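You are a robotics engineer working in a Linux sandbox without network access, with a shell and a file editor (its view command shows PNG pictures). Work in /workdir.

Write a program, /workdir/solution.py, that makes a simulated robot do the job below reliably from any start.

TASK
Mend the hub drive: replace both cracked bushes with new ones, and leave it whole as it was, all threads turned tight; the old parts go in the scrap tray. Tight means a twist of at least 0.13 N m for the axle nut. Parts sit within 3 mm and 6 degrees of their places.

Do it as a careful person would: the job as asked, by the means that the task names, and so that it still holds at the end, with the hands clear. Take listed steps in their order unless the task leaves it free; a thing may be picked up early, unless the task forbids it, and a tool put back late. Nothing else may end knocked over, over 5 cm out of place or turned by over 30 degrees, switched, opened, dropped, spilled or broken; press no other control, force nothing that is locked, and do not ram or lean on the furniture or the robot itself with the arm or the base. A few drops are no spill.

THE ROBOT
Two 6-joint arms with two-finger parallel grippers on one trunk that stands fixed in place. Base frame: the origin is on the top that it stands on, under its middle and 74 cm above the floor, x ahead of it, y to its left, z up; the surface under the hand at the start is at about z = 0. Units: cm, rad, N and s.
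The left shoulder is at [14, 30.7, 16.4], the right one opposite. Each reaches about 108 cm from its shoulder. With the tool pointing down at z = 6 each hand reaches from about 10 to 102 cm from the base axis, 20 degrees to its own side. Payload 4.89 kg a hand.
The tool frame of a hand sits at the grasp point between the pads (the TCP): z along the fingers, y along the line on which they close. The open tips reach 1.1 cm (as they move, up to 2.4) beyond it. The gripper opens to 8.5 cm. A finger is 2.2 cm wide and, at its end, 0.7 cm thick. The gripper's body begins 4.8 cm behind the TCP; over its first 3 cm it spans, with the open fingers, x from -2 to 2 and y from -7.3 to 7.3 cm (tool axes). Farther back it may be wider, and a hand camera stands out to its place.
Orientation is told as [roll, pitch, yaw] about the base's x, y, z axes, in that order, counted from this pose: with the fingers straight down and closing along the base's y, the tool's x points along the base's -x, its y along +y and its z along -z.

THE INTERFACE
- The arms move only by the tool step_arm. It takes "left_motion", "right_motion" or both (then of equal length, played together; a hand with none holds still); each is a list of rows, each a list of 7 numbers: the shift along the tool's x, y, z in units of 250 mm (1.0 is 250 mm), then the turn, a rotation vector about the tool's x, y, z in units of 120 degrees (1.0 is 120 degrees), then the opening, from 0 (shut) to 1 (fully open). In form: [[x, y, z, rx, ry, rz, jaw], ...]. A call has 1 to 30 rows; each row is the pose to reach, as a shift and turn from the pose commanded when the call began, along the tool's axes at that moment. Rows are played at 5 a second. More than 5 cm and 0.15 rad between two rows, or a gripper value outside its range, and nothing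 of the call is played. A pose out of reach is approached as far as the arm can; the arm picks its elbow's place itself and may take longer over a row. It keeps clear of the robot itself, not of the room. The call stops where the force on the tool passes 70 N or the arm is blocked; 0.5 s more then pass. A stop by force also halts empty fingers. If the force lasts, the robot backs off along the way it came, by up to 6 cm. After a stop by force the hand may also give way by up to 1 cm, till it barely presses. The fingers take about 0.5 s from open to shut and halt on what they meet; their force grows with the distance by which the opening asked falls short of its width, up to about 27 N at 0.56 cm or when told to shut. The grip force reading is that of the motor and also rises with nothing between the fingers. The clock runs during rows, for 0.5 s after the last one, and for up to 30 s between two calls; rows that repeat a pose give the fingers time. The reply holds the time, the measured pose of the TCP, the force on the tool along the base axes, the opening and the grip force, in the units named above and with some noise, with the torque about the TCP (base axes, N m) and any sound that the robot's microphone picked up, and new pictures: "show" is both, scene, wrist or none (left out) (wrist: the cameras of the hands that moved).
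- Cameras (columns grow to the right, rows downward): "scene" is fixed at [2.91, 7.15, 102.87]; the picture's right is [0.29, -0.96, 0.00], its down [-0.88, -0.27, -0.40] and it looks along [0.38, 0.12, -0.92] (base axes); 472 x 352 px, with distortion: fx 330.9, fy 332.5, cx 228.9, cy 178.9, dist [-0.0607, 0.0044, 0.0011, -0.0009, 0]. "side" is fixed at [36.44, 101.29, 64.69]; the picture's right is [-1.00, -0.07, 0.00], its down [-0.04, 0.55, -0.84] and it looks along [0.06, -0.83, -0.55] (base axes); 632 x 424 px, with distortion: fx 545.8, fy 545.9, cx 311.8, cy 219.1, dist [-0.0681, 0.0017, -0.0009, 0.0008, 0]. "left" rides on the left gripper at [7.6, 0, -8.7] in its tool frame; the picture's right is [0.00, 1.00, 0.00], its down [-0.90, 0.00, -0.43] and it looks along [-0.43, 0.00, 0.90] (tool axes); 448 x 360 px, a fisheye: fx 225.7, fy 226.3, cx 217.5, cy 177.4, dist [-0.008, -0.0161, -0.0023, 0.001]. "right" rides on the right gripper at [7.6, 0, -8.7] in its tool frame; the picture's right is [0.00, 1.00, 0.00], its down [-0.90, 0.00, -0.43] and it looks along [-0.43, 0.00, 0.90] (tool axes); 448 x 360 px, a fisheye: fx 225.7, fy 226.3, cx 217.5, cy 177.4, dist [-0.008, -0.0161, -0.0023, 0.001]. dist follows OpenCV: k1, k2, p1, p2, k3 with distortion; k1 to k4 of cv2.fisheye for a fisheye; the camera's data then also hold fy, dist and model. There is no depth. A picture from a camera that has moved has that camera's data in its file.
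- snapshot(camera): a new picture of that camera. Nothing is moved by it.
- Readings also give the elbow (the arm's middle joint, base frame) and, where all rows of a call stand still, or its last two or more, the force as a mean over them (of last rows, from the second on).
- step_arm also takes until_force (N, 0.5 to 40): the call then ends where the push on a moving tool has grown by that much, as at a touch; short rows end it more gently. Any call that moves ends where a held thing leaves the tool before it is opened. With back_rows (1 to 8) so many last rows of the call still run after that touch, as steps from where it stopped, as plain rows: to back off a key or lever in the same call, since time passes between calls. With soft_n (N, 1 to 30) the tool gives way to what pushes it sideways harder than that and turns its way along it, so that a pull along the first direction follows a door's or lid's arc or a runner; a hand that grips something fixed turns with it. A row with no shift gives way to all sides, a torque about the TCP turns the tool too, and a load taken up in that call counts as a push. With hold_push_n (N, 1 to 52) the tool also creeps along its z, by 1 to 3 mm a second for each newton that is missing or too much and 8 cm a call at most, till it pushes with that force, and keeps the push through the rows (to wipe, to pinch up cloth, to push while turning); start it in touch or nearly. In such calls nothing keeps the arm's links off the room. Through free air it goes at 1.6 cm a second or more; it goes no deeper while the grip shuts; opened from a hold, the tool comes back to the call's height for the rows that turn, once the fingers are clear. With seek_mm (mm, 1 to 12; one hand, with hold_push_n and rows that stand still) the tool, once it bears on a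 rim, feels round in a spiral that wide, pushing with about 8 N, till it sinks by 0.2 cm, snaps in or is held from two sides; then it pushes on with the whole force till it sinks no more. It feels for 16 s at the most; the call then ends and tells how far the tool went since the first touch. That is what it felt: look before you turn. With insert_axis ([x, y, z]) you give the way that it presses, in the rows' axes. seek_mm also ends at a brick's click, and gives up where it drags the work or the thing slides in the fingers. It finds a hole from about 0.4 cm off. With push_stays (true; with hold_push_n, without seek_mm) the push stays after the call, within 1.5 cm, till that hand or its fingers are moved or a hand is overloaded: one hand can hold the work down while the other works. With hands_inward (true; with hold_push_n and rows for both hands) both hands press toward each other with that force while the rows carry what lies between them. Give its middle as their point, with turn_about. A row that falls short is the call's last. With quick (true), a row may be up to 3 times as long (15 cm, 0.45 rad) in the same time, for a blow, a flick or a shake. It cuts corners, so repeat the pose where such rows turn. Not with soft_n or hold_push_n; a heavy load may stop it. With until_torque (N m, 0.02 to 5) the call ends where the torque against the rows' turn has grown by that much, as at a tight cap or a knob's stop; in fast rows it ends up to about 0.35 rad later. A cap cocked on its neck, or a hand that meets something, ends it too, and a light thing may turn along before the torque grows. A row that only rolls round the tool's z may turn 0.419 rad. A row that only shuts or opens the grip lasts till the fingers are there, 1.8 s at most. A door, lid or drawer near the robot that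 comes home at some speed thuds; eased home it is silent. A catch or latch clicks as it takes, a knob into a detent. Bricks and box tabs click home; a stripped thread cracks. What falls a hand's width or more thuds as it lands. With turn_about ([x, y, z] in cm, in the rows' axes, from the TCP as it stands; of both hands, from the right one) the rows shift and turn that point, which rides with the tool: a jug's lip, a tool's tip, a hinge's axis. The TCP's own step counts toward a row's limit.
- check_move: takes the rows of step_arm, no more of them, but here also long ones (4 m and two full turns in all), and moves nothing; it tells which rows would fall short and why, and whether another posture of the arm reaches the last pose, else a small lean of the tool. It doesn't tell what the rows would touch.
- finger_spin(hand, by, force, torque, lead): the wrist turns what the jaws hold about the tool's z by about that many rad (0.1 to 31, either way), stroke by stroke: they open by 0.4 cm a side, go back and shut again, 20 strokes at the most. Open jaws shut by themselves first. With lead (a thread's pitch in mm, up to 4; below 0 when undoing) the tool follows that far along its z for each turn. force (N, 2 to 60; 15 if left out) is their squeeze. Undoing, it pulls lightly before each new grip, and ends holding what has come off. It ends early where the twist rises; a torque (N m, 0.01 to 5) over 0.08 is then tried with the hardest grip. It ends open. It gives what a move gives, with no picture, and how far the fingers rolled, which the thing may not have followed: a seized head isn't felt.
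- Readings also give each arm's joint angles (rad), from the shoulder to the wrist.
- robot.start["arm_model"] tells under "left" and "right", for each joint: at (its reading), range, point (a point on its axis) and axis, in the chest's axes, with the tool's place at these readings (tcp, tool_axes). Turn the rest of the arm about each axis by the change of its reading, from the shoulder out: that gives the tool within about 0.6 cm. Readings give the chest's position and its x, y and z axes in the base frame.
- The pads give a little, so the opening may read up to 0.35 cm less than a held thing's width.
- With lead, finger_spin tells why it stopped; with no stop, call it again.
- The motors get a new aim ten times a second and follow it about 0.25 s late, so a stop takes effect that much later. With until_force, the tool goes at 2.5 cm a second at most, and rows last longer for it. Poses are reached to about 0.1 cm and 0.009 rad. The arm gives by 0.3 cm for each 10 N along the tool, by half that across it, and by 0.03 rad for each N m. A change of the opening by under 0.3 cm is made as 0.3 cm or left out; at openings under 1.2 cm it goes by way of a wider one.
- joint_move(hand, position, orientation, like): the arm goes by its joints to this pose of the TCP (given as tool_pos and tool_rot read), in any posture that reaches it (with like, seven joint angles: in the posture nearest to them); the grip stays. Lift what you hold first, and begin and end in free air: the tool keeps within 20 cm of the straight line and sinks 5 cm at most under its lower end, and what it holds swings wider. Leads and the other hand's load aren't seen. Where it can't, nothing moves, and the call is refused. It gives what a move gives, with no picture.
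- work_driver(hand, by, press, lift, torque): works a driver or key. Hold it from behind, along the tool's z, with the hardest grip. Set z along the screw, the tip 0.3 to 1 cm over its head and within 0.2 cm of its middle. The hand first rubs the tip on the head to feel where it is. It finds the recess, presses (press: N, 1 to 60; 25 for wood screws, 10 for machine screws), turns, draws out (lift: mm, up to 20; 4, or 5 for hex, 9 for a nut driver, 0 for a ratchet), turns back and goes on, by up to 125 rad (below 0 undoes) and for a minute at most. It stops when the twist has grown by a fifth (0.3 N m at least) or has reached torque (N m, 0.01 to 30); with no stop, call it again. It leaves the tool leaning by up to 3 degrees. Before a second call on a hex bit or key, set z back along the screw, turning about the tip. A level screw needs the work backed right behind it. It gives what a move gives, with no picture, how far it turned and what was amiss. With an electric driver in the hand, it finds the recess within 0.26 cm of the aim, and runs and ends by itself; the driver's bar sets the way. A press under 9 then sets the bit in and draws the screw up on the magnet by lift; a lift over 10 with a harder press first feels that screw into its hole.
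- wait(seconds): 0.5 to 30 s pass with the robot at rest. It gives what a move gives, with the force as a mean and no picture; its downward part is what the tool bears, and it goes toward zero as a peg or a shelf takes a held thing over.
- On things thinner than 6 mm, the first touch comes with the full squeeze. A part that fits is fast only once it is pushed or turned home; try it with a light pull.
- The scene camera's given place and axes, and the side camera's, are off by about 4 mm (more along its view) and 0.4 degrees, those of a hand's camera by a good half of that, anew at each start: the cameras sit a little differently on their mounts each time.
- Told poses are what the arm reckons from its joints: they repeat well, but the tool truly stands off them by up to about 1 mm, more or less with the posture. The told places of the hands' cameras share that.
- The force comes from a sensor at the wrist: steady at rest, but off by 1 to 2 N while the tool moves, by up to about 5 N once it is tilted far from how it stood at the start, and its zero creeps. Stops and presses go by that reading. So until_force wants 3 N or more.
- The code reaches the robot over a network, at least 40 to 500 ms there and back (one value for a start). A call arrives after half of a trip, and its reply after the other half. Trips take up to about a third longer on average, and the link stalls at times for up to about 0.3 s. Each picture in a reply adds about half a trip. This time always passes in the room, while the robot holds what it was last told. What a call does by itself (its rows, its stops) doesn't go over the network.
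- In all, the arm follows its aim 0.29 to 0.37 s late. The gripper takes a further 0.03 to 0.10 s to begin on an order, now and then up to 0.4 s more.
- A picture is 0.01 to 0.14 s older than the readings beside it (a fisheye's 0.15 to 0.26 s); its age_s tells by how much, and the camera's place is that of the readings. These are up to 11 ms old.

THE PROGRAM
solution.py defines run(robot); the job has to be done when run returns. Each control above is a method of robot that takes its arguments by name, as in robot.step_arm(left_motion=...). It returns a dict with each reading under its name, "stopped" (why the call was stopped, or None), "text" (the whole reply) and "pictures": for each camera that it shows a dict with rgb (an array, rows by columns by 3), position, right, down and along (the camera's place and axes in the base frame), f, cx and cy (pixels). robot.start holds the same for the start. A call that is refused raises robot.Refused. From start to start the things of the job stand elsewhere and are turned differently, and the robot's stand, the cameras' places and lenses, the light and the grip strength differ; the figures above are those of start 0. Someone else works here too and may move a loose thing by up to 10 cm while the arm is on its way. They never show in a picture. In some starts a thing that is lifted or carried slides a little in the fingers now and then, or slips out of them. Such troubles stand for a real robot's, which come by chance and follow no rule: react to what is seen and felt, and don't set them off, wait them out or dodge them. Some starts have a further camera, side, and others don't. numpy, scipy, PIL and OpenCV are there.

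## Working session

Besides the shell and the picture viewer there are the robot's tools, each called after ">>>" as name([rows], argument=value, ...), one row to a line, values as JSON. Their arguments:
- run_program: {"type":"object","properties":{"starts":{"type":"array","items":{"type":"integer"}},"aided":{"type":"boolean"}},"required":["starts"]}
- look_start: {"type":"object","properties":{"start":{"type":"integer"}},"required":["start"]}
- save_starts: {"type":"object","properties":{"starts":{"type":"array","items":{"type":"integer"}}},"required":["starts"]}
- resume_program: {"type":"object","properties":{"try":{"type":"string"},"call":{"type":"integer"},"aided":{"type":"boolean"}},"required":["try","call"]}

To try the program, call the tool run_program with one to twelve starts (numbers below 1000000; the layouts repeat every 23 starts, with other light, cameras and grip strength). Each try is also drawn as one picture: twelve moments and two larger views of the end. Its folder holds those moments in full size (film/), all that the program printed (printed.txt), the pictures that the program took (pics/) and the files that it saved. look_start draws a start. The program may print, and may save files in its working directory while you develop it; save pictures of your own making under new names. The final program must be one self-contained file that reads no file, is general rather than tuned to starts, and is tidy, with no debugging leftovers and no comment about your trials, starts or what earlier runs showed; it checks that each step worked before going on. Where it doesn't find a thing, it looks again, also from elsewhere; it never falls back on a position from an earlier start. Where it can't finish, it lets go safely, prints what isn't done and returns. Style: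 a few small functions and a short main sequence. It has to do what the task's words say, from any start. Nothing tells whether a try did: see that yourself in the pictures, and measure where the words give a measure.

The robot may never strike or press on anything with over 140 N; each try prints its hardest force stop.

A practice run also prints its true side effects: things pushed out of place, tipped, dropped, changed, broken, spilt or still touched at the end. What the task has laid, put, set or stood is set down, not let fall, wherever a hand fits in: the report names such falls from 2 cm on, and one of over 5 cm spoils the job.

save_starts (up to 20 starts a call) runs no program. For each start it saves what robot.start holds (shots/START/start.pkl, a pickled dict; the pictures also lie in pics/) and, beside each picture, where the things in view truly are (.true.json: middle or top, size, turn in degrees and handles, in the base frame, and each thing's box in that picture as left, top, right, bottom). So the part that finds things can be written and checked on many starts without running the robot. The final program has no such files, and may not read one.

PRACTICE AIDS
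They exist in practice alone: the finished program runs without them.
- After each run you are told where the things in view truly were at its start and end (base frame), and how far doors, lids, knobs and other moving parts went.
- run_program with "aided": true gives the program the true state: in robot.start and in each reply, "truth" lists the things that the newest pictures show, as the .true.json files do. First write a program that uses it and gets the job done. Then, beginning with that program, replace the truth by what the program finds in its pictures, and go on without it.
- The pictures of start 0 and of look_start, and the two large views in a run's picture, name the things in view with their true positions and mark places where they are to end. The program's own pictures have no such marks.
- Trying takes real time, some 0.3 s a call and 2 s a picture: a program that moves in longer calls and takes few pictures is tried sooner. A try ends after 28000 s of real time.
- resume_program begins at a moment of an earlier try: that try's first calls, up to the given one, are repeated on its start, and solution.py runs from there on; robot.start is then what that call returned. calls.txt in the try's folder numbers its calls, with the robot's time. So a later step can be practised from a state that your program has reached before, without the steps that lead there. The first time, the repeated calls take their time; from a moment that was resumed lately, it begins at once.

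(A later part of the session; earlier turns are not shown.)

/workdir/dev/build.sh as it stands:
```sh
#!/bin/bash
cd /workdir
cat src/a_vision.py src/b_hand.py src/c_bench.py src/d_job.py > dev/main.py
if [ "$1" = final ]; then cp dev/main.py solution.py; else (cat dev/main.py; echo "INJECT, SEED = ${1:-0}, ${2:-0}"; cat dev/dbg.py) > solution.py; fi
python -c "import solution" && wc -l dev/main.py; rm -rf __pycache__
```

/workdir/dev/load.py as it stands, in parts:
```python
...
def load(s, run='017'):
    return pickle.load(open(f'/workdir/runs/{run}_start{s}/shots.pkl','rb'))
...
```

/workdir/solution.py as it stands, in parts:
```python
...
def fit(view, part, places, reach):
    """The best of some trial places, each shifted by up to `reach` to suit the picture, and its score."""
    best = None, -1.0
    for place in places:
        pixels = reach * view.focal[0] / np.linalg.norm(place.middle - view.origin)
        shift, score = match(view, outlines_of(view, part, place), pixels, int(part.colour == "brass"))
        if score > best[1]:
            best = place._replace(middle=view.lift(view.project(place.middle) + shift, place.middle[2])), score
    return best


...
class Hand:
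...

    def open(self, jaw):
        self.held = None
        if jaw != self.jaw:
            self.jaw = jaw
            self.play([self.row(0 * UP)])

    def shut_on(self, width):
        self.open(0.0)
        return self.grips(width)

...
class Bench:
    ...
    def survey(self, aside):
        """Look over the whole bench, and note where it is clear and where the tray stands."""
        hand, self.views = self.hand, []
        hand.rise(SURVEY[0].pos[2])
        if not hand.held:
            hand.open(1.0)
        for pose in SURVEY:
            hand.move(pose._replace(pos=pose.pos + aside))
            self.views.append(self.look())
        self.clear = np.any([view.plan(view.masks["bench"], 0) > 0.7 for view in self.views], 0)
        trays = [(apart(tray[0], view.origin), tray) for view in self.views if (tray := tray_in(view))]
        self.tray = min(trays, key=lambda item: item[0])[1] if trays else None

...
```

```bash
cd /workdir && python - <<'EOF'
import json,glob
for s in ['shots/%d'%i for i in range(23)]:
    seen={}
    for f in glob.glob(s+'/**/*.true.json',recursive=True):
        d=json.load(open(f))
        items=d if isinstance(d,list) else d.get('things',d)
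        for t in items:
            if t['name']=='new bush':
                k=[v for kk,v in t.items() if kk in('middle','top','position','pos')]
                seen[str(k)]=1
    print(s,list(seen))
EOF
sed -i 's/def open(self, jaw)/def set_jaw(self, jaw)/; s/hand\.open(/hand.set_jaw(/g; s/self\.open(/self.set_jaw(/g; s/\btrials\b/options/g; s/some trial places/some likely places/' src/*.py
grep -n "open" src/*.py dev/dbg.py; grep -n "options" src/*.py; dev/build.sh final; awk 'length>130' solution.py
```

```text
shots/0 ['[]']
shots/1 ['[]']
shots/2 ['[]']
shots/3 ['[]']
shots/4 ['[]']
shots/5 ['[]']
shots/6 ['[]']
shots/7 ['[]']
shots/8 ['[]']
shots/9 ['[]']
shots/10 ['[]']
shots/11 ['[]']
shots/12 ['[]']
shots/13 ['[]']
shots/14 ['[]']
shots/15 ['[]']
shots/16 ['[]']
shots/17 ['[]']
shots/18 ['[]']
shots/19 ['[]']
shots/20 ['[]']
shots/21 ['[]']
shots/22 ['[]']
src/a_vision.py:17:# A ring-shaped part. "hold" is the height of the TCP over its underside, "jaw" the opening to come with.
dev/dbg.py:89:    open("log.txt", "w").write("\n".join(_S["log"]) + "\n")
dev/dbg.py:90:    _pickle.dump(dict(mount=j.mount, axis=j.axis, yaw=j.hub_yaw, clear=j.clear), open("state.pkl", "wb"))
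src/a_vision.py:235:        options = [Place(at(near, floor + part.width / 2), yaw, True) for yaw in np.arange(0, math.pi, 0.2)]
src/a_vision.py:236:        lying, lying_score = fit(view, part, options, reach)
src/b_hand.py:57:    def play(self, rows, **options):
src/b_hand.py:59:        self.reading = self.robot.step_arm(**{self.side + "_motion": rows}, **options)
src/b_hand.py:72:    def move(self, goal, **options):
src/b_hand.py:79:            if self.play(rows + rows[-1:], **options):
src/b_hand.py:91:    def nudge(self, shift, step=0.5, **options):
src/b_hand.py:95:        return self.play(rows + rows[-1:], **options)
src/b_hand.py:105:    def roll(self, turn, rise=0.0, step=0.41, **options):
src/b_hand.py:109:        return self.play(rows + rows[-1:], **options)
src/c_bench.py:292:            options = [place._replace(yaw=place.yaw + turn) for turn in np.linspace(-0.06, 0.06, 13)]
src/c_bench.py:293:            close, score = fit(self.look(), part, options, 0.5)
src/d_job.py:38:        options = [Place(place.middle + rise * UP, yaw, False) for rise in np.linspace(-1.2, 1.2, 9)]
src/d_job.py:42:            seen, score = fit(view, SPROCKET, options, 1.5)
1115 dev/main.py
```

```bash
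cd /workdir && python - <<'EOF'
import json,glob
f=glob.glob('shots/11/**/*.true.json',recursive=True)
print(f)
print(json.dumps(json.load(open(f[0])))[:900])
for s in ['shots/%d'%i for i in range(23)]:
    seen={}
    for f in glob.glob(s+'/**/*.true.json',recursive=True):
        d=json.load(open(f))
        items=d if isinstance(d,list) else d.get('things',d)
        for t in items:
            if t['name']=='new bush':
                k=[v for kk,v in t.items() if 'middle' in kk or 'top' in kk]
                seen[str(k)]=1
    print(s,list(seen))
EOF
sed -i 's/^        options = \[Place/        places = [Place/; s/^            options = \[place/            places = [place/; s/fit(view, part, options,/fit(view, part, places,/; s/fit(self.look(), part, options,/fit(self.look(), part, places,/; s/fit(view, SPROCKET, options,/fit(view, SPROCKET, places,/' src/*.py; grep -n "options" src/*.py; dev/build.sh final
```

```text
['shots/11/pics/000_side.true.json', 'shots/11/pics/000_scene.true.json', 'shots/11/pics/000_right.true.json', 'shots/11/pics/000_left.true.json']
{"time_s": 0.0, "things": [{"name": "new bush", "centre": [35.7, -10.2, 1.2], "size": [2.5, 2.5, 2.4], "yaw": -137.0, "tilt": 0, "foot_top_z": [0.0, 2.4], "box": [343, 342, 360, 364]}, {"name": "new bush", "centre": [37.6, 17.5, 1.2], "size": [2.5, 2.5, 2.4], "yaw": 135.0, "tilt": 0, "foot_top_z": [0.0, 2.4]}, {"name": "new bush", "centre": [29.0, 5.5, 7.9], "size": [2.5, 2.5, 2.4], "yaw": -90.0, "tilt": 0, "foot_top_z": [6.7, 9.1]}, {"name": "chain sprocket", "centre": [31.5, 3.0, 9.5], "size": [14.2, 14.2, 3.6], "yaw": -90.0, "tilt": 0, "foot_top_z": [7.7, 11.3], "box": [267, 233, 355, 291]}, {"name": "axle spacer", "centre": [31.5, 3.0, 11.9], "size": [2.4, 2.4, 1.3], "yaw": -90.0, "tilt": 0, "foot_top_z":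 [11.3, 12.6], "box": [303, 244, 319, 256]}, {"name": "axle nut", "centre": [31.5, 3.0, 13.2], "size": [1.9, 2.2, 1.3], "yaw": -90.0, "tilt": 0, "foot_top_z": [12.5, 13.8], "box": [3
shots/0 ['[[0.0, 2.4]]']
shots/1 ['[[0.0, 2.4]]']
shots/2 ['[[0.0, 2.4]]']
shots/3 ['[[0.0, 2.4]]', '[[6.7, 9.1]]']
shots/4 ['[[0.0, 2.4]]']
shots/5 ['[[0.0, 2.4]]']
shots/6 ['[[0.0, 2.4]]']
shots/7 ['[[0.0, 2.4]]']
shots/8 ['[[0.0, 2.4]]']
shots/9 ['[[0.0, 2.4]]']
shots/10 ['[[0.0, 2.4]]']
shots/11 ['[[0.0, 2.4]]', '[[6.7, 9.1]]']
shots/12 ['[[0.0, 2.4]]']
shots/13 ['[[0.0, 2.4]]']
shots/14 ['[[0.0, 2.4]]']
shots/15 ['[[0.0, 2.4]]']
shots/16 ['[[0.0, 2.4]]']
shots/17 ['[[0.0, 2.4]]']
shots/18 ['[[0.0, 2.4]]']
shots/19 ['[[0.0, 2.4]]']
shots/20 ['[[0.0, 2.4]]']
shots/21 ['[[0.0, 2.4]]']
shots/22 ['[[0.0, 2.4]]']
src/b_hand.py:57:    def play(self, rows, **options):
src/b_hand.py:59:        self.reading = self.robot.step_arm(**{self.side + "_motion": rows}, **options)
src/b_hand.py:72:    def move(self, goal, **options):
src/b_hand.py:79:            if self.play(rows + rows[-1:], **options):
src/b_hand.py:91:    def nudge(self, shift, step=0.5, **options):
src/b_hand.py:95:        return self.play(rows + rows[-1:], **options)
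src/b_hand.py:105:    def roll(self, turn, rise=0.0, step=0.41, **options):
src/b_hand.py:109:        return self.play(rows + rows[-1:], **options)
1115 dev/main.py
```

>>> run_program(starts=[212,213,214,215,216,217,218,219,220,221,222,223])

```text
start 212: the program ran to its end; ended at 705 s after 332 calls; force stops 0; side effects: none; picture: runs/044_start212/film.png
truly, at the start (base frame, cm): new bush middle [21.1, -4.6, 1.2], turned 109.0 degrees; new bush middle [33.8, -10.0, 1.2], turned 11.0 degrees; chain sprocket middle [31.5, 3.0, 9.5], turned -90.0 degrees; axle spacer middle [31.5, 3.0, 11.9], turned -90.0 degrees; axle nut middle [31.5, 3.0, 13.2], turned -90.0 degrees; scrap top [17.2, 9.6, 0.4], turned -96.0 degrees; leaflet middle [51.8, 15.4, 13.3], turned -89.0 degrees; blue plug middle [39.4, -41.6, 0.7], turned -90.0 degrees
truly, at the end (base frame, cm): new bush middle [34.1, 0.5, 7.9], turned -161.0 degrees; new bush middle [34.0, 5.5, 7.9], turned 57.0 degrees; chain sprocket middle [31.6, 3.1, 9.5], turned -90.0 degrees; axle spacer middle [31.5, 3.0, 11.9], turned -106.0 degrees; axle nut middle [31.5, 3.0, 13.2], turned 100.0 degrees; cracked bush middle [17.2, 12.0, 1.6], turned -109.0 degrees; cracked bush middle [17.1, 7.3, 1.6], turned -49.0 degrees; scrap top [17.2, 9.6, 0.4], turned -96.0 degrees; leaflet middle [51.8, 15.4, 13.3], turned -89.0 degrees; scrap tray middle [17.2, 9.6, 1.8], turned -96.0 degrees

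start 213: the program ran to its end; ended at 677 s after 293 calls; force stops 0; side effects: none; picture: runs/044_start213/film.png
truly, at the start (base frame, cm): new bush middle [22.6, -19.5, 1.2], turned -106.0 degrees; new bush middle [45.3, 3.1, 1.2], turned -101.0 degrees; chain sprocket middle [31.5, 8.0, 9.5], turned -90.0 degrees; axle spacer middle [31.5, 8.0, 11.9], turned -90.0 degrees; axle nut middle [31.5, 8.0, 13.2], turned -90.0 degrees; scrap top [32.8, 22.9, 0.4], turned -102.0 degrees; leaflet middle [59.6, 12.5, 13.3], turned -93.0 degrees; scrap tray middle [32.8, 22.9, 1.8], turned -102.0 degrees
truly, at the end (base frame, cm): new bush middle [34.1, 10.6, 7.9], turned -60.0 degrees; new bush middle [34.0, 5.5, 7.9], turned 19.0 degrees; chain sprocket middle [31.5, 8.0, 9.5], turned -90.0 degrees; axle spacer middle [31.4, 8.0, 11.9], turned -90.0 degrees; axle nut middle [31.5, 8.0, 13.2], turned 110.0 degrees; cracked bush middle [32.9, 25.7, 1.6], turned -169.0 degrees; cracked bush middle [32.4, 20.4, 1.6], turned -79.0 degrees; scrap top [32.8, 22.9, 0.4], turned -102.0 degrees; scrap tray middle [32.8, 22.9, 1.8], turned -102.0 degrees; leaflet middle [59.6, 12.5, 13.3], turned -93.0 degrees

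start 214: the program ran to its end; ended at 796 s after 390 calls; force stops 0; side effects: none; picture: runs/044_start214/film.png
truly, at the start (base frame, cm): new bush middle [23.2, -17.3, 1.2], turned -16.0 degrees; new bush middle [46.1, 12.4, 1.2], turned 104.0 degrees; chain sprocket middle [31.5, 8.0, 9.5], turned -90.0 degrees; axle spacer middle [31.5, 8.0, 11.9], turned -90.0 degrees; axle nut middle [31.5, 8.0, 13.2], turned -90.0 degrees; scrap top [23.8, 24.8, 0.4], turned -88.0 degrees; leaflet middle [62.2, 15.9, 13.3], turned -89.0 degrees; blue plug middle [39.4, -36.6, 0.7], turned -90.0 degrees
truly, at the end (base frame, cm): new bush middle [34.1, 10.5, 7.9], turned 29.0 degrees; new bush middle [34.0, 5.4, 7.9], turned 164.0 degrees; chain sprocket middle [31.5, 8.0, 9.5], turned -90.0 degrees; axle spacer middle [31.5, 8.0, 11.9], turned -107.0 degrees; axle nut middle [31.5, 8.0, 13.2], turned 172.0 degrees; cracked bush middle [23.3, 27.3, 1.6], turned -124.0 degrees; cracked bush middle [24.0, 22.3, 1.6], turned -64.0 degrees; scrap top [23.8, 24.8, 0.4], turned -88.0 degrees; scrap tray middle [23.8, 24.8, 1.8], turned -88.0 degrees; leaflet middle [62.2, 15.9, 13.3], turned -89.0 degrees

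start 215: the program ran to its end; ended at 682 s after 374 calls; force stops 0; side effects: none; picture: runs/044_start215/film.png
truly, at the start (base frame, cm): new bush middle [22.4, -13.1, 1.2], turned -93.0 degrees; new bush middle [18.4, -21.3, 1.2], turned -115.0 degrees; new bush middle [29.0, 5.5, 7.9], turned -90.0 degrees; chain sprocket middle [31.5, 3.0, 9.5], turned -90.0 degrees; axle spacer middle [31.5, 3.0, 11.9], turned -90.0 degrees; axle nut middle [31.5, 3.0, 13.2], turned -90.0 degrees; scrap top [28.5, 23.5, 0.4], turned -71.0 degrees; leaflet middle [53.9, 15.4, 13.3], turned -90.0 degrees; scrap tray middle [28.5, 23.5, 1.8], turned -71.0 degrees
truly, at the end (base frame, cm): new bush middle [34.1, 0.5, 7.9], turned -48.0 degrees; new bush middle [34.1, 5.6, 7.9], turned -65.0 degrees; new bush middle [29.0, 5.5, 7.9], turned -90.0 degrees; chain sprocket middle [31.5, 3.1, 9.5], turned -90.0 degrees; axle spacer middle [31.5, 2.9, 11.9], turned -91.0 degrees; axle nut middle [31.5, 3.0, 13.2], turned -134.0 degrees; cracked bush middle [27.2, 26.0, 1.6], turned -94.0 degrees; cracked bush middle [29.3, 21.2, 1.6], turned -49.0 degrees; scrap top [28.5, 23.5, 0.4], turned -71.0 degrees; leaflet middle [53.9, 15.4, 13.3], turned -90.0 degrees; scrap tray middle [28.5, 23.5, 1.8], turned -71.0 degrees

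start 216: the program ran to its end; ended at 718 s after 305 calls; force stops 0; side effects: none; picture: runs/044_start216/film.png
truly, at the start (base frame, cm): new bush middle [20.2, -14.3, 1.2], turned 7.0 degrees; new bush middle [17.4, 4.9, 1.2], turned 108.0 degrees; new bush middle [29.0, 10.6, 7.9], turned -90.0 degrees; chain sprocket middle [31.5, 8.0, 9.5], turned -90.0 degrees; axle spacer middle [31.5, 8.0, 11.9], turned -90.0 degrees; axle nut middle [31.5, 8.0, 13.2], turned -90.0 degrees; cracked bush middle [34.0, 5.5, 7.9], turned -90.0 degrees; scrap top [17.3, 16.6, 0.4], turned 148.0 degrees; leaflet middle [55.9, 17.6, 13.3], turned -89.0 degrees
truly, at the end (base frame, cm): new bush middle [34.0, 10.6, 7.9], turned 53.0 degrees; new bush middle [34.1, 5.4, 7.9], turned -28.0 degrees; new bush middle [29.0, 10.6, 7.9], turned -90.0 degrees; chain sprocket middle [31.5, 8.0, 9.5], turned -90.0 degrees; axle spacer middle [31.5, 8.0, 11.9], turned -104.0 degrees; axle nut middle [31.5, 8.0, 13.2], turned 173.0 degrees; cracked bush middle [15.0, 17.8, 1.6], turned -94.0 degrees; cracked bush middle [19.3, 15.3, 1.6], turned -154.0 degrees; scrap top [17.3, 16.6, 0.4], turned 148.0 degrees; scrap tray middle [17.3, 16.6, 1.8], turned 148.0 degrees; leaflet middle [55.9, 17.6, 13.3], turned -89.0 degrees

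start 217: the program ran to its end; ended at 615 s after 310 calls; force stops 0; side effects: none; picture: runs/044_start217/film.png
truly, at the start (base frame, cm): new bush middle [31.6, -4.4, 1.2], turned 86.0 degrees; new bush middle [15.1, 12.9, 1.2], turned 42.0 degrees; new bush middle [29.0, 10.5, 7.9], turned -90.0 degrees; new bush middle [29.0, 5.5, 7.9], turned -90.0 degrees; chain sprocket middle [31.5, 8.0, 9.5], turned -90.0 degrees; axle spacer middle [31.5, 8.0, 11.9], turned -90.0 degrees; axle nut middle [31.5, 8.0, 13.2], turned -90.0 degrees; cracked bush middle [34.0, 5.5, 7.9], turned -90.0 degrees; scrap top [28.0, 27.2, 0.4], turned -109.0 degrees; leaflet middle [54.8, -2.3, 13.3], turned -88.0 degrees
truly, at the end (base frame, cm): new bush middle [34.0, 5.5, 7.9], turned 147.0 degrees; new bush middle [34.0, 10.6, 7.9], turned 89.0 degrees; new bush middle [29.0, 10.5, 7.9], turned -90.0 degrees; new bush middle [29.0, 5.5, 7.9], turned -90.0 degrees; chain sprocket middle [31.5, 8.0, 9.5], turned -91.0 degrees; axle spacer middle [31.5, 7.9, 11.9], turned -101.0 degrees; axle nut middle [31.5, 8.0, 13.2], turned 54.0 degrees; cracked bush middle [29.0, 29.7, 1.6], turned -139.0 degrees; cracked bush middle [27.2, 25.0, 1.6], turned -79.0 degrees; scrap top [28.0, 27.2, 0.4], turned -109.0 degrees; leaflet middle [54.8, -2.3, 13.3], turned -88.0 degrees; scrap tray middle [28.0, 27.2, 1.8], turned -109.0 degrees

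start 218: the program ran to its end; ended at 635 s after 317 calls; force stops 0; side effects: none; picture: runs/044_start218/film.png
truly, at the start (base frame, cm): new bush middle [35.7, -10.2, 1.2], turned -137.0 degrees; new bush middle [37.6, 17.5, 1.2], turned 135.0 degrees; chain sprocket middle [31.5, 3.0, 9.5], turned -90.0 degrees; axle spacer middle [31.5, 3.0, 11.9], turned -90.0 degrees; axle nut middle [31.5, 3.0, 13.2], turned -90.0 degrees; scrap top [21.5, 21.3, 0.4], turned -120.0 degrees; leaflet middle [62.4, -4.4, 13.3], turned -87.0 degrees
truly, at the end (base frame, cm): new bush middle [34.1, 0.4, 7.9], turned -138.0 degrees; new bush middle [34.0, 5.6, 7.9], turned 180.0 degrees; chain sprocket middle [31.5, 3.0, 9.5], turned -90.0 degrees; axle spacer middle [31.5, 2.9, 11.9], turned -92.0 degrees; axle nut middle [31.5, 3.0, 13.2], turned 108.0 degrees; cracked bush middle [22.8, 23.5, 1.6], turned -4.0 degrees; cracked bush middle [20.3, 19.2, 1.6], turned -64.0 degrees; scrap top [21.5, 21.3, 0.4], turned -120.0 degrees; scrap tray middle [21.5, 21.3, 1.8], turned -120.0 degrees; leaflet middle [62.4, -4.4, 13.3], turned -87.0 degrees

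start 219: the program ran to its end; ended at 601 s after 303 calls; force stops 0; side effects: none; picture: runs/044_start219/film.png
truly, at the start (base frame, cm): new bush middle [22.3, -15.3, 1.2], turned -11.0 degrees; new bush middle [23.0, -4.2, 1.2], turned 49.0 degrees; new bush middle [29.0, 10.6, 7.9], turned -90.0 degrees; chain sprocket middle [31.5, 8.0, 9.5], turned -90.0 degrees; axle spacer middle [31.5, 8.0, 11.9], turned -90.0 degrees; axle nut middle [31.5, 8.0, 13.2], turned -90.0 degrees; scrap top [14.1, 16.3, 0.4], turned -118.0 degrees; leaflet middle [53.4, 7.0, 13.3], turned -100.0 degrees
truly, at the end (base frame, cm): new bush middle [34.0, 10.6, 7.9], turned 92.0 degrees; new bush middle [34.0, 5.4, 7.9], turned 177.0 degrees; new bush middle [29.0, 10.6, 7.9], turned -90.0 degrees; chain sprocket middle [31.4, 8.0, 9.5], turned -90.0 degrees; axle spacer middle [31.4, 8.0, 11.9], turned -122.0 degrees; axle nut middle [31.5, 8.0, 13.2], turned 172.0 degrees; cracked bush middle [15.4, 18.3, 1.6], turned -139.0 degrees; cracked bush middle [13.1, 14.1, 1.6], turned -94.0 degrees; scrap top [14.1, 16.3, 0.4], turned -118.0 degrees; leaflet middle [53.4, 7.0, 13.3], turned -100.0 degrees; scrap tray middle [14.1, 16.3, 1.8], turned -118.0 degrees

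start 220: the program ran to its end; ended at 675 s after 340 calls; force stops 0; side effects: none; picture: runs/044_start220/film.png
truly, at the start (base frame, cm): new bush middle [38.4, -11.0, 1.2], turned -103.0 degrees; new bush middle [40.7, 6.0, 1.2], turned -102.0 degrees; new bush middle [29.0, 5.5, 7.9], turned -90.0 degrees; chain sprocket middle [31.5, 3.0, 9.5], turned -90.0 degrees; axle spacer middle [31.5, 3.0, 11.9], turned -90.0 degrees; axle nut middle [31.5, 3.0, 13.2], turned -90.0 degrees; scrap top [26.2, 21.4, 0.4], turned -121.0 degrees; leaflet middle [55.0, -7.3, 13.3], turned -95.0 degrees
truly, at the end (base frame, cm): new bush middle [34.0, 5.6, 7.9], turned -58.0 degrees; new bush middle [34.1, 0.4, 7.9], turned 14.0 degrees; new bush middle [29.0, 5.5, 7.9], turned -90.0 degrees; chain sprocket middle [31.5, 3.0, 9.5], turned -90.0 degrees; axle spacer middle [31.5, 3.0, 11.9], turned -120.0 degrees; axle nut middle [31.5, 3.0, 13.2], turned -132.0 degrees; cracked bush middle [27.5, 23.6, 1.6], turned -5.0 degrees; cracked bush middle [25.0, 19.4, 1.6], turned -94.0 degrees; scrap top [26.2, 21.4, 0.4], turned -121.0 degrees; leaflet middle [55.0, -7.3, 13.3], turned -95.0 degrees; scrap tray middle [26.2, 21.4, 1.8], turned -121.0 degrees

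start 221: the program ran to its end; ended at 648 s after 323 calls; force stops 0; side effects: none; picture: runs/044_start221/film.png
truly, at the start (base frame, cm): new bush middle [2.4, -7.7, 1.2], turned 20.0 degrees; new bush middle [30.9, -17.3, 1.2], turned 154.0 degrees; chain sprocket middle [31.5, 8.0, 9.5], turned -90.0 degrees; axle spacer middle [31.5, 8.0, 11.9], turned -90.0 degrees; axle nut middle [31.5, 8.0, 13.2], turned -90.0 degrees; scrap top [27.8, 29.8, 0.4], turned -60.0 degrees; leaflet middle [58.1, 21.6, 13.3], turned -82.0 degrees
truly, at the end (base frame, cm): new bush middle [34.0, 10.6, 7.9], turned -69.0 degrees; new bush middle [34.0, 5.5, 7.9], turned 179.0 degrees; chain sprocket middle [31.5, 8.0, 9.5], turned -90.0 degrees; axle spacer middle [31.5, 8.1, 11.9], turned -106.0 degrees; axle nut middle [31.5, 8.0, 13.2], turned -10.0 degrees; cracked bush middle [26.5, 31.7, 1.6], turned -124.0 degrees; cracked bush middle [29.0, 27.8, 1.6], turned -34.0 degrees; scrap top [27.8, 29.8, 0.4], turned -60.0 degrees; leaflet middle [58.1, 21.6, 13.3], turned -82.0 degrees; scrap tray middle [27.8, 29.8, 1.8], turned -60.0 degrees

start 222: the program ran to its end; ended at 617 s after 301 calls; force stops 0; side effects: none; picture: runs/044_start222/film.png
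truly, at the start (base frame, cm): new bush middle [33.2, 14.6, 1.2], turned -160.0 degrees; new bush middle [19.8, 0.4, 1.2], turned 127.0 degrees; chain sprocket middle [31.5, 3.0, 9.5], turned -90.0 degrees; axle spacer middle [31.5, 3.0, 11.9], turned -90.0 degrees; axle nut middle [31.5, 3.0, 13.2], turned -90.0 degrees; scrap top [16.4, 20.3, 0.4], turned -110.0 degrees; leaflet middle [58.7, 3.4, 13.3], turned -96.0 degrees
truly, at the end (base frame, cm): new bush middle [34.1, 5.6, 7.9], turned 124.0 degrees; new bush middle [34.0, 0.5, 7.9], turned -98.0 degrees; chain sprocket middle [31.5, 3.0, 9.5], turned -90.0 degrees; axle spacer middle [31.6, 3.0, 11.9], turned -116.0 degrees; axle nut middle [31.5, 3.0, 13.2], turned 48.0 degrees; cracked bush middle [15.7, 18.0, 1.6], turned -139.0 degrees; cracked bush middle [17.1, 22.1, 1.6], turned -79.0 degrees; scrap top [16.4, 20.3, 0.4], turned -110.0 degrees; leaflet middle [58.7, 3.4, 13.3], turned -96.0 degrees; scrap tray middle [16.4, 20.3, 1.8], turned -110.0 degrees

start 223: the program ran to its end; ended at 628 s after 303 calls; force stops 0; side effects: none; picture: runs/044_start223/film.png
truly, at the start (base frame, cm): new bush middle [20.9, -14.7, 1.2], turned 68.0 degrees; new bush middle [20.6, -6.9, 1.2], turned -125.0 degrees; chain sprocket middle [31.5, 8.0, 9.5], turned -90.0 degrees; axle spacer middle [31.5, 8.0, 11.9], turned -90.0 degrees; axle nut middle [31.5, 8.0, 13.2], turned -90.0 degrees; scrap top [23.0, 22.1, 0.4], turned -85.0 degrees; leaflet middle [56.8, 6.5, 13.3], turned -92.0 degrees
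truly, at the end (base frame, cm): new bush middle [34.1, 10.6, 7.9], turned 113.0 degrees; new bush middle [34.1, 5.4, 7.9], turned -81.0 degrees; chain sprocket middle [31.5, 8.0, 9.5], turned -90.0 degrees; axle spacer middle [31.5, 7.9, 11.9], turned 75.0 degrees; axle nut middle [31.5, 8.0, 13.2], turned -128.0 degrees; cracked bush middle [22.8, 24.5, 1.6], turned -124.0 degrees; cracked bush middle [23.2, 19.7, 1.6], turned -50.0 degrees; scrap top [23.0, 22.1, 0.4], turned -85.0 degrees; leaflet middle [56.8, 6.5, 13.3], turned -92.0 degrees; scrap tray middle [23.0, 22.1, 1.8], turned -85.0 degrees
```

```bash
cd /workdir && for d in runs/044_*; do echo "$d: $(wc -c < $d/printed.txt) $(head -c 300 $d/printed.txt)"; done; ls runs/044_start214; head -5 runs/044_start214/calls.txt | cut -c1-300; tail -12 runs/044_start214/calls.txt | cut -c1-400
```

```text
runs/044_start212: 0 
runs/044_start213: 0 
runs/044_start214: 0 
runs/044_start215: 0 
runs/044_start216: 0 
runs/044_start217: 0 
runs/044_start218: 0 
runs/044_start219: 0 
runs/044_start220: 0 
runs/044_start221: 0 
runs/044_start222: 0 
runs/044_start223: 0 
calls.txt
film
film.png
pics
printed.txt
solution.py
1 1.4 s step_arm
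2 3.6 s step_arm
3 5.9 s step_arm
4 7.7 s step_arm
5 9.7 s step_arm
379 779.1 s step_arm
380 780.8 s step_arm
381 782.2 s step_arm
382 783.4 s step_arm
383 784.7 s step_arm
384 785.9 s step_arm
385 787.1 s step_arm
386 788.3 s step_arm
387 789.6 s step_arm
388 791.6 s step_arm
389 793.3 s step_arm
390 795.9 s step_arm
```

View /workdir/runs/044_start214/film.png

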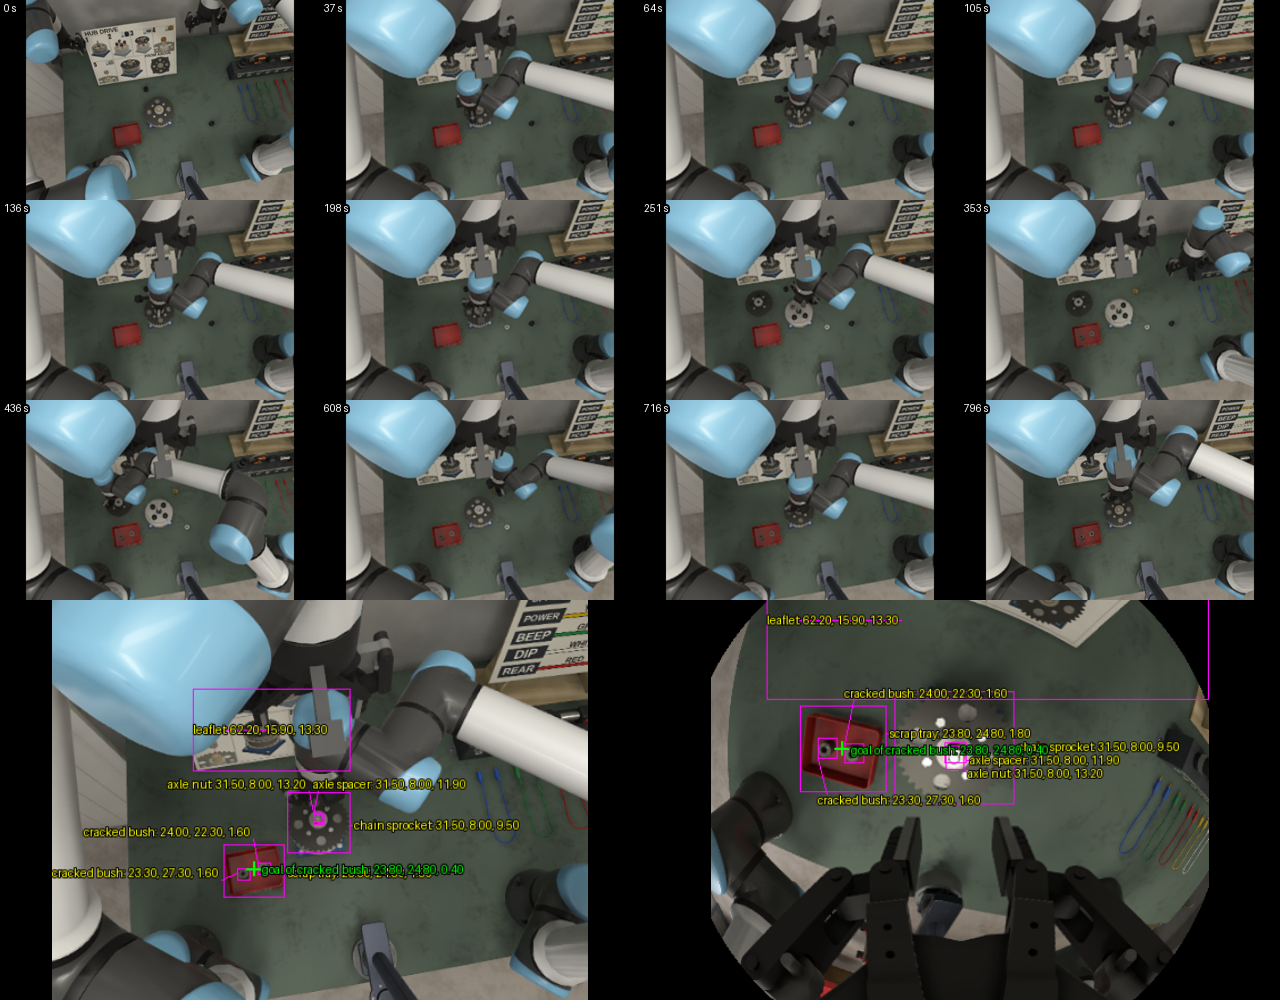

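>>> run_program(starts=[224,225,226,227,228,229,230,231,232,233,234,235])

```text
start 224: the program ran to its end; ended at 662 s after 379 calls; force stops 0; side effects: none; picture: runs/045_start224/film.png
truly, at the start (base frame, cm): new bush middle [20.3, -26.7, 1.2], turned -86.0 degrees; new bush middle [23.2, -15.3, 1.2], turned -29.0 degrees; chain sprocket middle [31.5, 3.0, 9.5], turned -90.0 degrees; axle spacer middle [31.5, 3.0, 11.9], turned -90.0 degrees; axle nut middle [31.5, 3.0, 13.2], turned -90.0 degrees; scrap top [16.1, -4.1, 0.4], turned 101.0 degrees; leaflet middle [58.6, 16.7, 13.3], turned -94.0 degrees; blue plug middle [39.4, -41.6, 0.7], turned -90.0 degrees; blue plug middle [39.4, -46.4, 0.7], turned -90.0 degrees; green plug middle [39.5, -52.0, 0.6], turned -90.0 degrees; blue lead middle [28.6, -44.0, 0.3]; wiring chart middle [64.5, -65.0, 21.8], turned -90.0 degrees
truly, at the end (base frame, cm): new bush middle [34.1, 5.6, 7.9], turned -80.0 degrees; new bush middle [34.0, 0.4, 7.9], turned 16.0 degrees; chain sprocket middle [31.5, 3.0, 9.5], turned -90.0 degrees; axle spacer middle [31.5, 2.9, 11.9], turned -106.0 degrees; axle nut middle [31.5, 3.0, 13.2], turned 106.0 degrees; cracked bush middle [15.0, -1.8, 1.6], turned -109.0 degrees; cracked bush middle [16.6, -6.4, 1.6], turned -49.0 degrees; scrap top [16.1, -4.1, 0.4], turned 101.0 degrees; scrap tray middle [16.1, -4.1, 1.8], turned 101.0 degrees; leaflet middle [58.6, 16.7, 13.3], turned -94.0 degrees

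start 225: the program ran to its end; ended at 654 s after 308 calls; force stops 0; side effects: none; picture: runs/045_start225/film.png
truly, at the start (base frame, cm): new bush middle [20.9, -11.7, 1.2], turned 105.0 degrees; new bush middle [39.2, -16.3, 1.2], turned 161.0 degrees; chain sprocket middle [31.5, 13.0, 9.5], turned -90.0 degrees; axle spacer middle [31.5, 13.0, 11.9], turned -90.0 degrees; axle nut middle [31.5, 13.0, 13.2], turned -90.0 degrees; scrap top [18.6, 15.8, 0.4], turned -77.0 degrees; leaflet middle [60.1, 6.7, 13.3], turned -101.0 degrees
truly, at the end (base frame, cm): new bush middle [34.1, 10.5, 7.9], turned 120.0 degrees; new bush middle [34.1, 15.6, 7.9], turned 130.0 degrees; chain sprocket middle [31.5, 13.0, 9.5], turned -90.0 degrees; axle spacer middle [31.5, 12.9, 11.9], turned -146.0 degrees; axle nut middle [31.5, 13.0, 13.2], turned 174.0 degrees; cracked bush middle [17.8, 18.4, 1.6], turned -109.0 degrees; cracked bush middle [19.3, 13.4, 1.6], turned -19.0 degrees; scrap top [18.6, 15.8, 0.4], turned -77.0 degrees; scrap tray middle [18.6, 15.8, 1.8], turned -77.0 degrees; leaflet middle [60.1, 6.7, 13.3], turned -101.0 degrees

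start 226: the program ran to its end; ended at 623 s after 316 calls; force stops 0; side effects: none; picture: runs/045_start226/film.png
truly, at the start (base frame, cm): new bush middle [18.3, -18.6, 1.2], turned -35.0 degrees; new bush middle [25.8, -9.2, 1.2], turned -3.0 degrees; chain sprocket middle [31.5, 8.0, 9.5], turned -90.0 degrees; axle spacer middle [31.5, 8.0, 11.9], turned -90.0 degrees; axle nut middle [31.5, 8.0, 13.2], turned -90.0 degrees; scrap top [20.4, 24.0, 0.4], turned -106.0 degrees; leaflet middle [55.7, 0.6, 13.3], turned -82.0 degrees
truly, at the end (base frame, cm): new bush middle [34.0, 10.5, 7.9], turned 8.0 degrees; new bush middle [34.0, 5.5, 7.9], turned 72.0 degrees; chain sprocket middle [31.5, 8.0, 9.5], turned -91.0 degrees; axle spacer middle [31.4, 8.0, 11.9], turned -106.0 degrees; axle nut middle [31.5, 8.0, 13.2], turned 171.0 degrees; cracked bush middle [21.1, 26.5, 1.6], turned -169.0 degrees; cracked bush middle [19.7, 21.5, 1.6], turned -79.0 degrees; scrap top [20.4, 24.0, 0.4], turned -106.0 degrees; leaflet middle [55.7, 0.6, 13.3], turned -82.0 degrees; scrap tray middle [20.4, 24.0, 1.8], turned -106.0 degrees

start 227: the program ran to its end; ended at 643 s after 286 calls; force stops 0; side effects: none; picture: runs/045_start227/film.png
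truly, at the start (base frame, cm): new bush middle [35.9, -18.0, 1.2], turned 89.0 degrees; new bush middle [45.4, -1.9, 1.2], turned -175.0 degrees; chain sprocket middle [31.5, 3.0, 9.5], turned -90.0 degrees; axle spacer middle [31.5, 3.0, 11.9], turned -90.0 degrees; axle nut middle [31.5, 3.0, 13.2], turned -90.0 degrees; scrap top [18.0, 22.0, 0.4], turned -112.0 degrees; leaflet middle [62.5, 11.8, 13.3], turned -85.0 degrees; blue plug middle [39.4, -41.6, 0.7], turned -90.0 degrees; blue plug middle [39.4, -46.4, 0.7], turned -90.0 degrees
truly, at the end (base frame, cm): new bush middle [34.1, 5.6, 7.9], turned 134.0 degrees; new bush middle [34.0, 0.5, 7.9], turned -87.0 degrees; chain sprocket middle [31.5, 3.0, 9.5], turned -90.0 degrees; axle spacer middle [31.5, 3.0, 11.9], turned -45.0 degrees; axle nut middle [31.5, 3.0, 13.2], turned 107.0 degrees; cracked bush middle [18.7, 24.1, 1.6], turned -139.0 degrees; cracked bush middle [17.2, 19.9, 1.6], turned -79.0 degrees; scrap top [18.0, 22.0, 0.4], turned -112.0 degrees; scrap tray middle [18.0, 22.0, 1.8], turned -112.0 degrees; leaflet middle [62.5, 11.8, 13.3], turned -85.0 degrees

start 228: the program ran to its end; ended at 906 s after 431 calls; force stops 0; side effects: none; picture: runs/045_start228/film.png
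truly, at the start (base frame, cm): new bush middle [21.4, 0.3, 1.2], turned -91.0 degrees; new bush middle [32.9, -16.3, 1.2], turned -97.0 degrees; chain sprocket middle [31.5, 3.0, 9.5], turned -90.0 degrees; axle spacer middle [31.5, 3.0, 11.9], turned -90.0 degrees; axle nut middle [31.5, 3.0, 13.2], turned -90.0 degrees; scrap top [30.6, 22.5, 0.4], turned -90.0 degrees; leaflet middle [58.3, 13.6, 13.3], turned -108.0 degrees
truly, at the end (base frame, cm): new bush middle [34.0, 0.5, 7.9], turned 30.0 degrees; new bush middle [34.1, 5.6, 7.9], turned -52.0 degrees; chain sprocket middle [31.5, 3.0, 9.5], turned -90.0 degrees; axle spacer middle [31.5, 3.0, 11.9], turned -121.0 degrees; axle nut middle [31.5, 3.0, 13.2], turned -13.0 degrees; cracked bush middle [30.5, 24.8, 1.6], turned -109.0 degrees; cracked bush middle [30.6, 20.1, 1.6], turned -49.0 degrees; scrap top [30.6, 22.5, 0.4], turned -90.0 degrees; scrap tray middle [30.6, 22.5, 1.8], turned -90.0 degrees; leaflet middle [58.3, 13.6, 13.3], turned -108.0 degrees

start 229: the program ran to its end; ended at 591 s after 298 calls; force stops 0; side effects: none; picture: runs/045_start229/film.png
truly, at the start (base frame, cm): new bush middle [35.7, -19.6, 1.2], turned 116.0 degrees; new bush middle [42.6, 11.6, 1.2], turned -155.0 degrees; chain sprocket middle [31.5, 8.0, 9.5], turned -90.0 degrees; axle spacer middle [31.5, 8.0, 11.9], turned -90.0 degrees; axle nut middle [31.5, 8.0, 13.2], turned -90.0 degrees; scrap top [28.0, 23.1, 0.4], turned -98.0 degrees; leaflet middle [64.0, 20.6, 13.3], turned -90.0 degrees; scrap tray middle [28.0, 23.1, 1.8], turned -98.0 degrees
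truly, at the end (base frame, cm): new bush middle [34.1, 10.6, 7.9], turned 161.0 degrees; new bush middle [34.1, 5.5, 7.9], turned 160.0 degrees; chain sprocket middle [31.5, 8.0, 9.5], turned -90.0 degrees; axle spacer middle [31.5, 7.9, 11.9], turned -121.0 degrees; axle nut middle [31.5, 8.0, 13.2], turned 51.0 degrees; cracked bush middle [28.4, 25.5, 1.6], turned -139.0 degrees; cracked bush middle [27.7, 20.6, 1.6], turned -64.0 degrees; scrap top [28.0, 23.1, 0.4], turned -98.0 degrees; scrap tray middle [28.0, 23.1, 1.8], turned -98.0 degrees; leaflet middle [64.0, 20.6, 13.3], turned -90.0 degrees

start 230: the program ran to its end; ended at 840 s after 429 calls; force stops 0; side effects: none; picture: runs/045_start230/film.png
truly, at the start (base frame, cm): new bush middle [30.5, 18.4, 1.2], turned -96.0 degrees; new bush middle [18.3, 2.8, 1.2], turned -157.0 degrees; chain sprocket middle [31.5, 8.0, 9.5], turned -90.0 degrees; axle spacer middle [31.5, 8.0, 11.9], turned -90.0 degrees; axle nut middle [31.5, 8.0, 13.2], turned -90.0 degrees; scrap top [30.7, 29.4, 0.4], turned -103.0 degrees; leaflet middle [58.8, 9.2, 13.3], turned -87.0 degrees
truly, at the end (base frame, cm): new bush middle [34.1, 5.4, 7.9], turned 129.0 degrees; new bush middle [34.1, 10.5, 7.9], turned -87.0 degrees; chain sprocket middle [31.5, 8.0, 9.5], turned -90.0 degrees; axle spacer middle [31.5, 7.9, 11.9], turned -31.0 degrees; axle nut middle [31.5, 8.0, 13.2], turned 52.0 degrees; cracked bush middle [31.1, 31.3, 1.6], turned -124.0 degrees; cracked bush middle [30.2, 27.0, 1.6], turned -79.0 degrees; scrap top [30.7, 29.4, 0.4], turned -103.0 degrees; leaflet middle [58.8, 9.2, 13.3], turned -87.0 degrees; scrap tray middle [30.7, 29.4, 1.8], turned -103.0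 degrees

start 231: the program ran to its end; ended at 607 s after 307 calls; force stops 0; side effects: none; picture: runs/045_start231/film.png
truly, at the start (base frame, cm): new bush middle [22.4, -8.3, 1.2], turned 108.0 degrees; new bush middle [36.6, 3.0, 1.2], turned -161.0 degrees; chain sprocket middle [31.5, 18.0, 9.5], turned -90.0 degrees; axle spacer middle [31.5, 18.0, 11.9], turned -90.0 degrees; axle nut middle [31.5, 18.0, 13.2], turned -90.0 degrees; scrap top [11.1, 13.9, 0.4], turned -47.0 degrees; leaflet middle [56.8, 9.2, 13.3], turned -102.0 degrees; scrap tray middle [11.1, 13.9, 1.8], turned -47.0 degrees; blue plug middle [39.5, -26.6, 0.7], turned -90.0 degrees
truly, at the end (base frame, cm): new bush middle [34.0, 20.6, 7.9], turned 152.0 degrees; new bush middle [34.1, 15.5, 7.9], turned -162.0 degrees; chain sprocket middle [31.5, 18.0, 9.5], turned -90.0 degrees; axle spacer middle [31.5, 18.0, 11.9], turned -46.0 degrees; axle nut middle [31.5, 18.0, 13.2], turned -122.0 degrees; cracked bush middle [9.4, 15.6, 1.6], turned -109.0 degrees; cracked bush middle [13.0, 12.1, 1.6], turned -4.0 degrees; scrap top [11.1, 13.9, 0.4], turned -47.0 degrees; leaflet middle [56.8, 9.2, 13.3], turned -102.0 degrees; scrap tray middle [11.1, 13.9, 1.8], turned -47.0 degrees

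start 232: the program ran to its end; ended at 843 s after 363 calls; force stops 0; side effects: none; picture: runs/045_start232/film.png
truly, at the start (base frame, cm): new bush middle [36.7, -6.8, 1.2], turned -92.0 degrees; new bush middle [18.0, 5.2, 1.2], turned -32.0 degrees; chain sprocket middle [31.5, 8.0, 9.5], turned -90.0 degrees; axle spacer middle [31.5, 8.0, 11.9], turned -90.0 degrees; axle nut middle [31.5, 8.0, 13.2], turned -90.0 degrees; scrap top [25.0, 24.6, 0.4], turned -121.0 degrees; leaflet middle [55.0, 5.8, 13.3], turned -76.0 degrees
truly, at the end (base frame, cm): new bush middle [34.1, 10.6, 7.9], turned -47.0 degrees; new bush middle [34.0, 5.5, 7.9], turned 29.0 degrees; chain sprocket middle [31.5, 8.0, 9.5], turned -90.0 degrees; axle spacer middle [31.4, 8.0, 11.9], turned -91.0 degrees; axle nut middle [31.5, 8.0, 13.2], turned 169.0 degrees; cracked bush middle [25.7, 26.6, 1.6], turned -4.0 degrees; cracked bush middle [23.6, 22.6, 1.6], turned -64.0 degrees; scrap top [25.0, 24.6, 0.4], turned -121.0 degrees; leaflet middle [55.0, 5.8, 13.3], turned -76.0 degrees; scrap tray middle [25.0, 24.6, 1.8], turned -121.0 degrees

start 233: the program ran to its end; ended at 626 s after 301 calls; force stops 0; side effects: none; picture: runs/045_start233/film.png
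truly, at the start (base frame, cm): new bush middle [43.7, -1.8, 1.2], turned -179.0 degrees; new bush middle [33.4, -9.9, 1.2], turned 125.0 degrees; chain sprocket middle [31.5, 3.0, 9.5], turned -90.0 degrees; axle spacer middle [31.5, 3.0, 11.9], turned -90.0 degrees; axle nut middle [31.5, 3.0, 13.2], turned -90.0 degrees; scrap top [34.5, 23.3, 0.4], turned -114.0 degrees; leaflet middle [60.9, 0.7, 13.3], turned -80.0 degrees; scrap tray middle [34.5, 23.3, 1.8], turned -114.0 degrees; blue plug middle [39.4, -41.6, 0.7], turned -90.0 degrees
truly, at the end (base frame, cm): new bush middle [34.0, 0.5, 7.9], turned 165.0 degrees; new bush middle [34.0, 5.6, 7.9], turned -147.0 degrees; chain sprocket middle [31.5, 3.0, 9.5], turned -89.0 degrees; axle spacer middle [31.4, 3.0, 11.9], turned -75.0 degrees; axle nut middle [31.5, 3.0, 13.2], turned -130.0 degrees; cracked bush middle [35.0, 25.5, 1.6], turned -139.0 degrees; cracked bush middle [33.5, 21.2, 1.6], turned -49.0 degrees; scrap top [34.5, 23.3, 0.4], turned -114.0 degrees; scrap tray middle [34.5, 23.3, 1.8], turned -114.0 degrees; leaflet middle [60.9, 0.7, 13.3], turned -80.0 degrees

start 234: the program ran to its end; ended at 646 s after 298 calls; force stops 0; side effects: none; picture: runs/045_start234/film.png
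truly, at the start (base frame, cm): new bush middle [26.4, -9.2, 1.2], turned 168.0 degrees; new bush middle [26.2, -4.1, 1.2], turned 72.0 degrees; chain sprocket middle [31.5, 13.0, 9.5], turned -90.0 degrees; axle spacer middle [31.5, 13.0, 11.9], turned -90.0 degrees; axle nut middle [31.5, 13.0, 13.2], turned -90.0 degrees; scrap top [36.1, 28.7, 0.4], turned -74.0 degrees; leaflet middle [60.4, 4.3, 13.3], turned -88.0 degrees; scrap tray middle [36.1, 28.7, 1.8], turned -74.0 degrees
truly, at the end (base frame, cm): new bush middle [34.1, 15.6, 7.9], turned -148.0 degrees; new bush middle [34.1, 10.5, 7.9], turned 118.0 degrees; chain sprocket middle [31.5, 13.0, 9.5], turned -90.0 degrees; axle spacer middle [31.4, 13.0, 11.9], turned -48.0 degrees; axle nut middle [31.5, 13.0, 13.2], turned 116.0 degrees; cracked bush middle [35.2, 31.2, 1.6], turned -94.0 degrees; cracked bush middle [36.8, 26.3, 1.6], turned -34.0 degrees; scrap top [36.1, 28.7, 0.4], turned -74.0 degrees; scrap tray middle [36.1, 28.7, 1.8], turned -74.0 degrees; leaflet middle [60.4, 4.3, 13.3], turned -88.0 degrees

start 235: the program ran to its end; ended at 889 s after 397 calls; force stops 0; side effects: none; picture: runs/045_start235/film.png
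truly, at the start (base frame, cm): new bush middle [21.1, -4.6, 1.2], turned 109.0 degrees; new bush middle [33.8, -10.0, 1.2], turned 11.0 degrees; chain sprocket middle [31.5, 3.0, 9.5], turned -90.0 degrees; axle spacer middle [31.5, 3.0, 11.9], turned -90.0 degrees; axle nut middle [31.5, 3.0, 13.2], turned -90.0 degrees; scrap top [17.2, 9.6, 0.4], turned -96.0 degrees; leaflet middle [51.8, 15.4, 13.3], turned -89.0 degrees
truly, at the end (base frame, cm): new bush middle [34.0, 0.5, 7.9], turned -161.0 degrees; new bush middle [34.1, 5.5, 7.9], turned 57.0 degrees; chain sprocket middle [31.5, 3.0, 9.5], turned -90.0 degrees; axle spacer middle [31.5, 2.9, 11.9], turned -105.0 degrees; axle nut middle [31.5, 3.0, 13.2], turned 50.0 degrees; cracked bush middle [17.4, 12.0, 1.6], turned -124.0 degrees; cracked bush middle [16.9, 7.2, 1.6], turned -49.0 degrees; scrap top [17.2, 9.6, 0.4], turned -96.0 degrees; leaflet middle [51.8, 15.4, 13.3], turned -89.0 degrees; scrap tray middle [17.2, 9.6, 1.8], turned -96.0 degrees
```

```bash
cd /workdir && cp solution.py dev/final_045.py && for d in runs/044_* runs/045_*; do echo "$d: printed $(wc -c < $d/printed.txt) pics $(ls $d/pics/*.png | wc -l) same $(cmp -s $d/solution.py solution.py && echo y)"; done; ls runs/045_start228/pics | head -8
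cat > dev/sheet_fin.py <<'EOF'
import sys,glob,cv2,numpy as np,os
d=sys.argv[1]; a=int(sys.argv[2]); b=int(sys.argv[3])
fs=sorted(glob.glob(d+'/pics/*right*.png'))[a:b]
ims=[]
for i,f in enumerate(fs):
    im=cv2.resize(cv2.imread(f)[20:300,60:380],(200,175),interpolation=cv2.INTER_AREA)
    cv2.putText(im,os.path.basename(f)[:4],(2,12),0,0.45,(0,255,255),1); ims.append(im)
while len(ims)%8: ims.append(np.zeros_like(ims[0]))
cv2.imwrite(sys.argv[4],np.vstack([np.hstack(ims[i:i+8]) for i in range(0,len(ims),8)]))
EOF
python dev/sheet_fin.py runs/045_start228 10 74 dev/sh228.png; python dev/sheet_fin.py runs/045_start235 10 74 dev/sh235.png; python dev/sheet_fin.py runs/045_start230 10 74 dev/sh230.png; python dev/sheet_fin.py runs/045_start232 10 74 dev/sh232.png; python dev/sheet_fin.py runs/044_start214 10 74 dev/sh214.png
```

```text
runs/044_start212: printed 0 pics 38 same y
runs/044_start213: printed 0 pics 36 same y
runs/044_start214: printed 0 pics 39 same y
runs/044_start215: printed 0 pics 38 same y
runs/044_start216: printed 0 pics 39 same y
runs/044_start217: printed 0 pics 36 same y
runs/044_start218: printed 0 pics 36 same y
runs/044_start219: printed 0 pics 37 same y
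runs/044_start220: printed 0 pics 41 same y
runs/044_start221: printed 0 pics 41 same y
runs/044_start222: printed 0 pics 36 same y
runs/044_start223: printed 0 pics 36 same y
runs/045_start224: printed 0 pics 41 same y
runs/045_start225: printed 0 pics 37 same y
runs/045_start226: printed 0 pics 39 same y
runs/045_start227: printed 0 pics 36 same y
runs/045_start228: printed 0 pics 45 same y
runs/045_start229: printed 0 pics 36 same y
runs/045_start230: printed 0 pics 53 same y
runs/045_start231: printed 0 pics 36 same y
runs/045_start232: printed 0 pics 39 same y
runs/045_start233: printed 0 pics 36 same y
runs/045_start234: printed 0 pics 36 same y
runs/045_start235: printed 0 pics 52 same y
000_left.json
000_left.png
000_right.json
000_right.png
000_scene.json
000_scene.png
000_side.json
000_side.png
```

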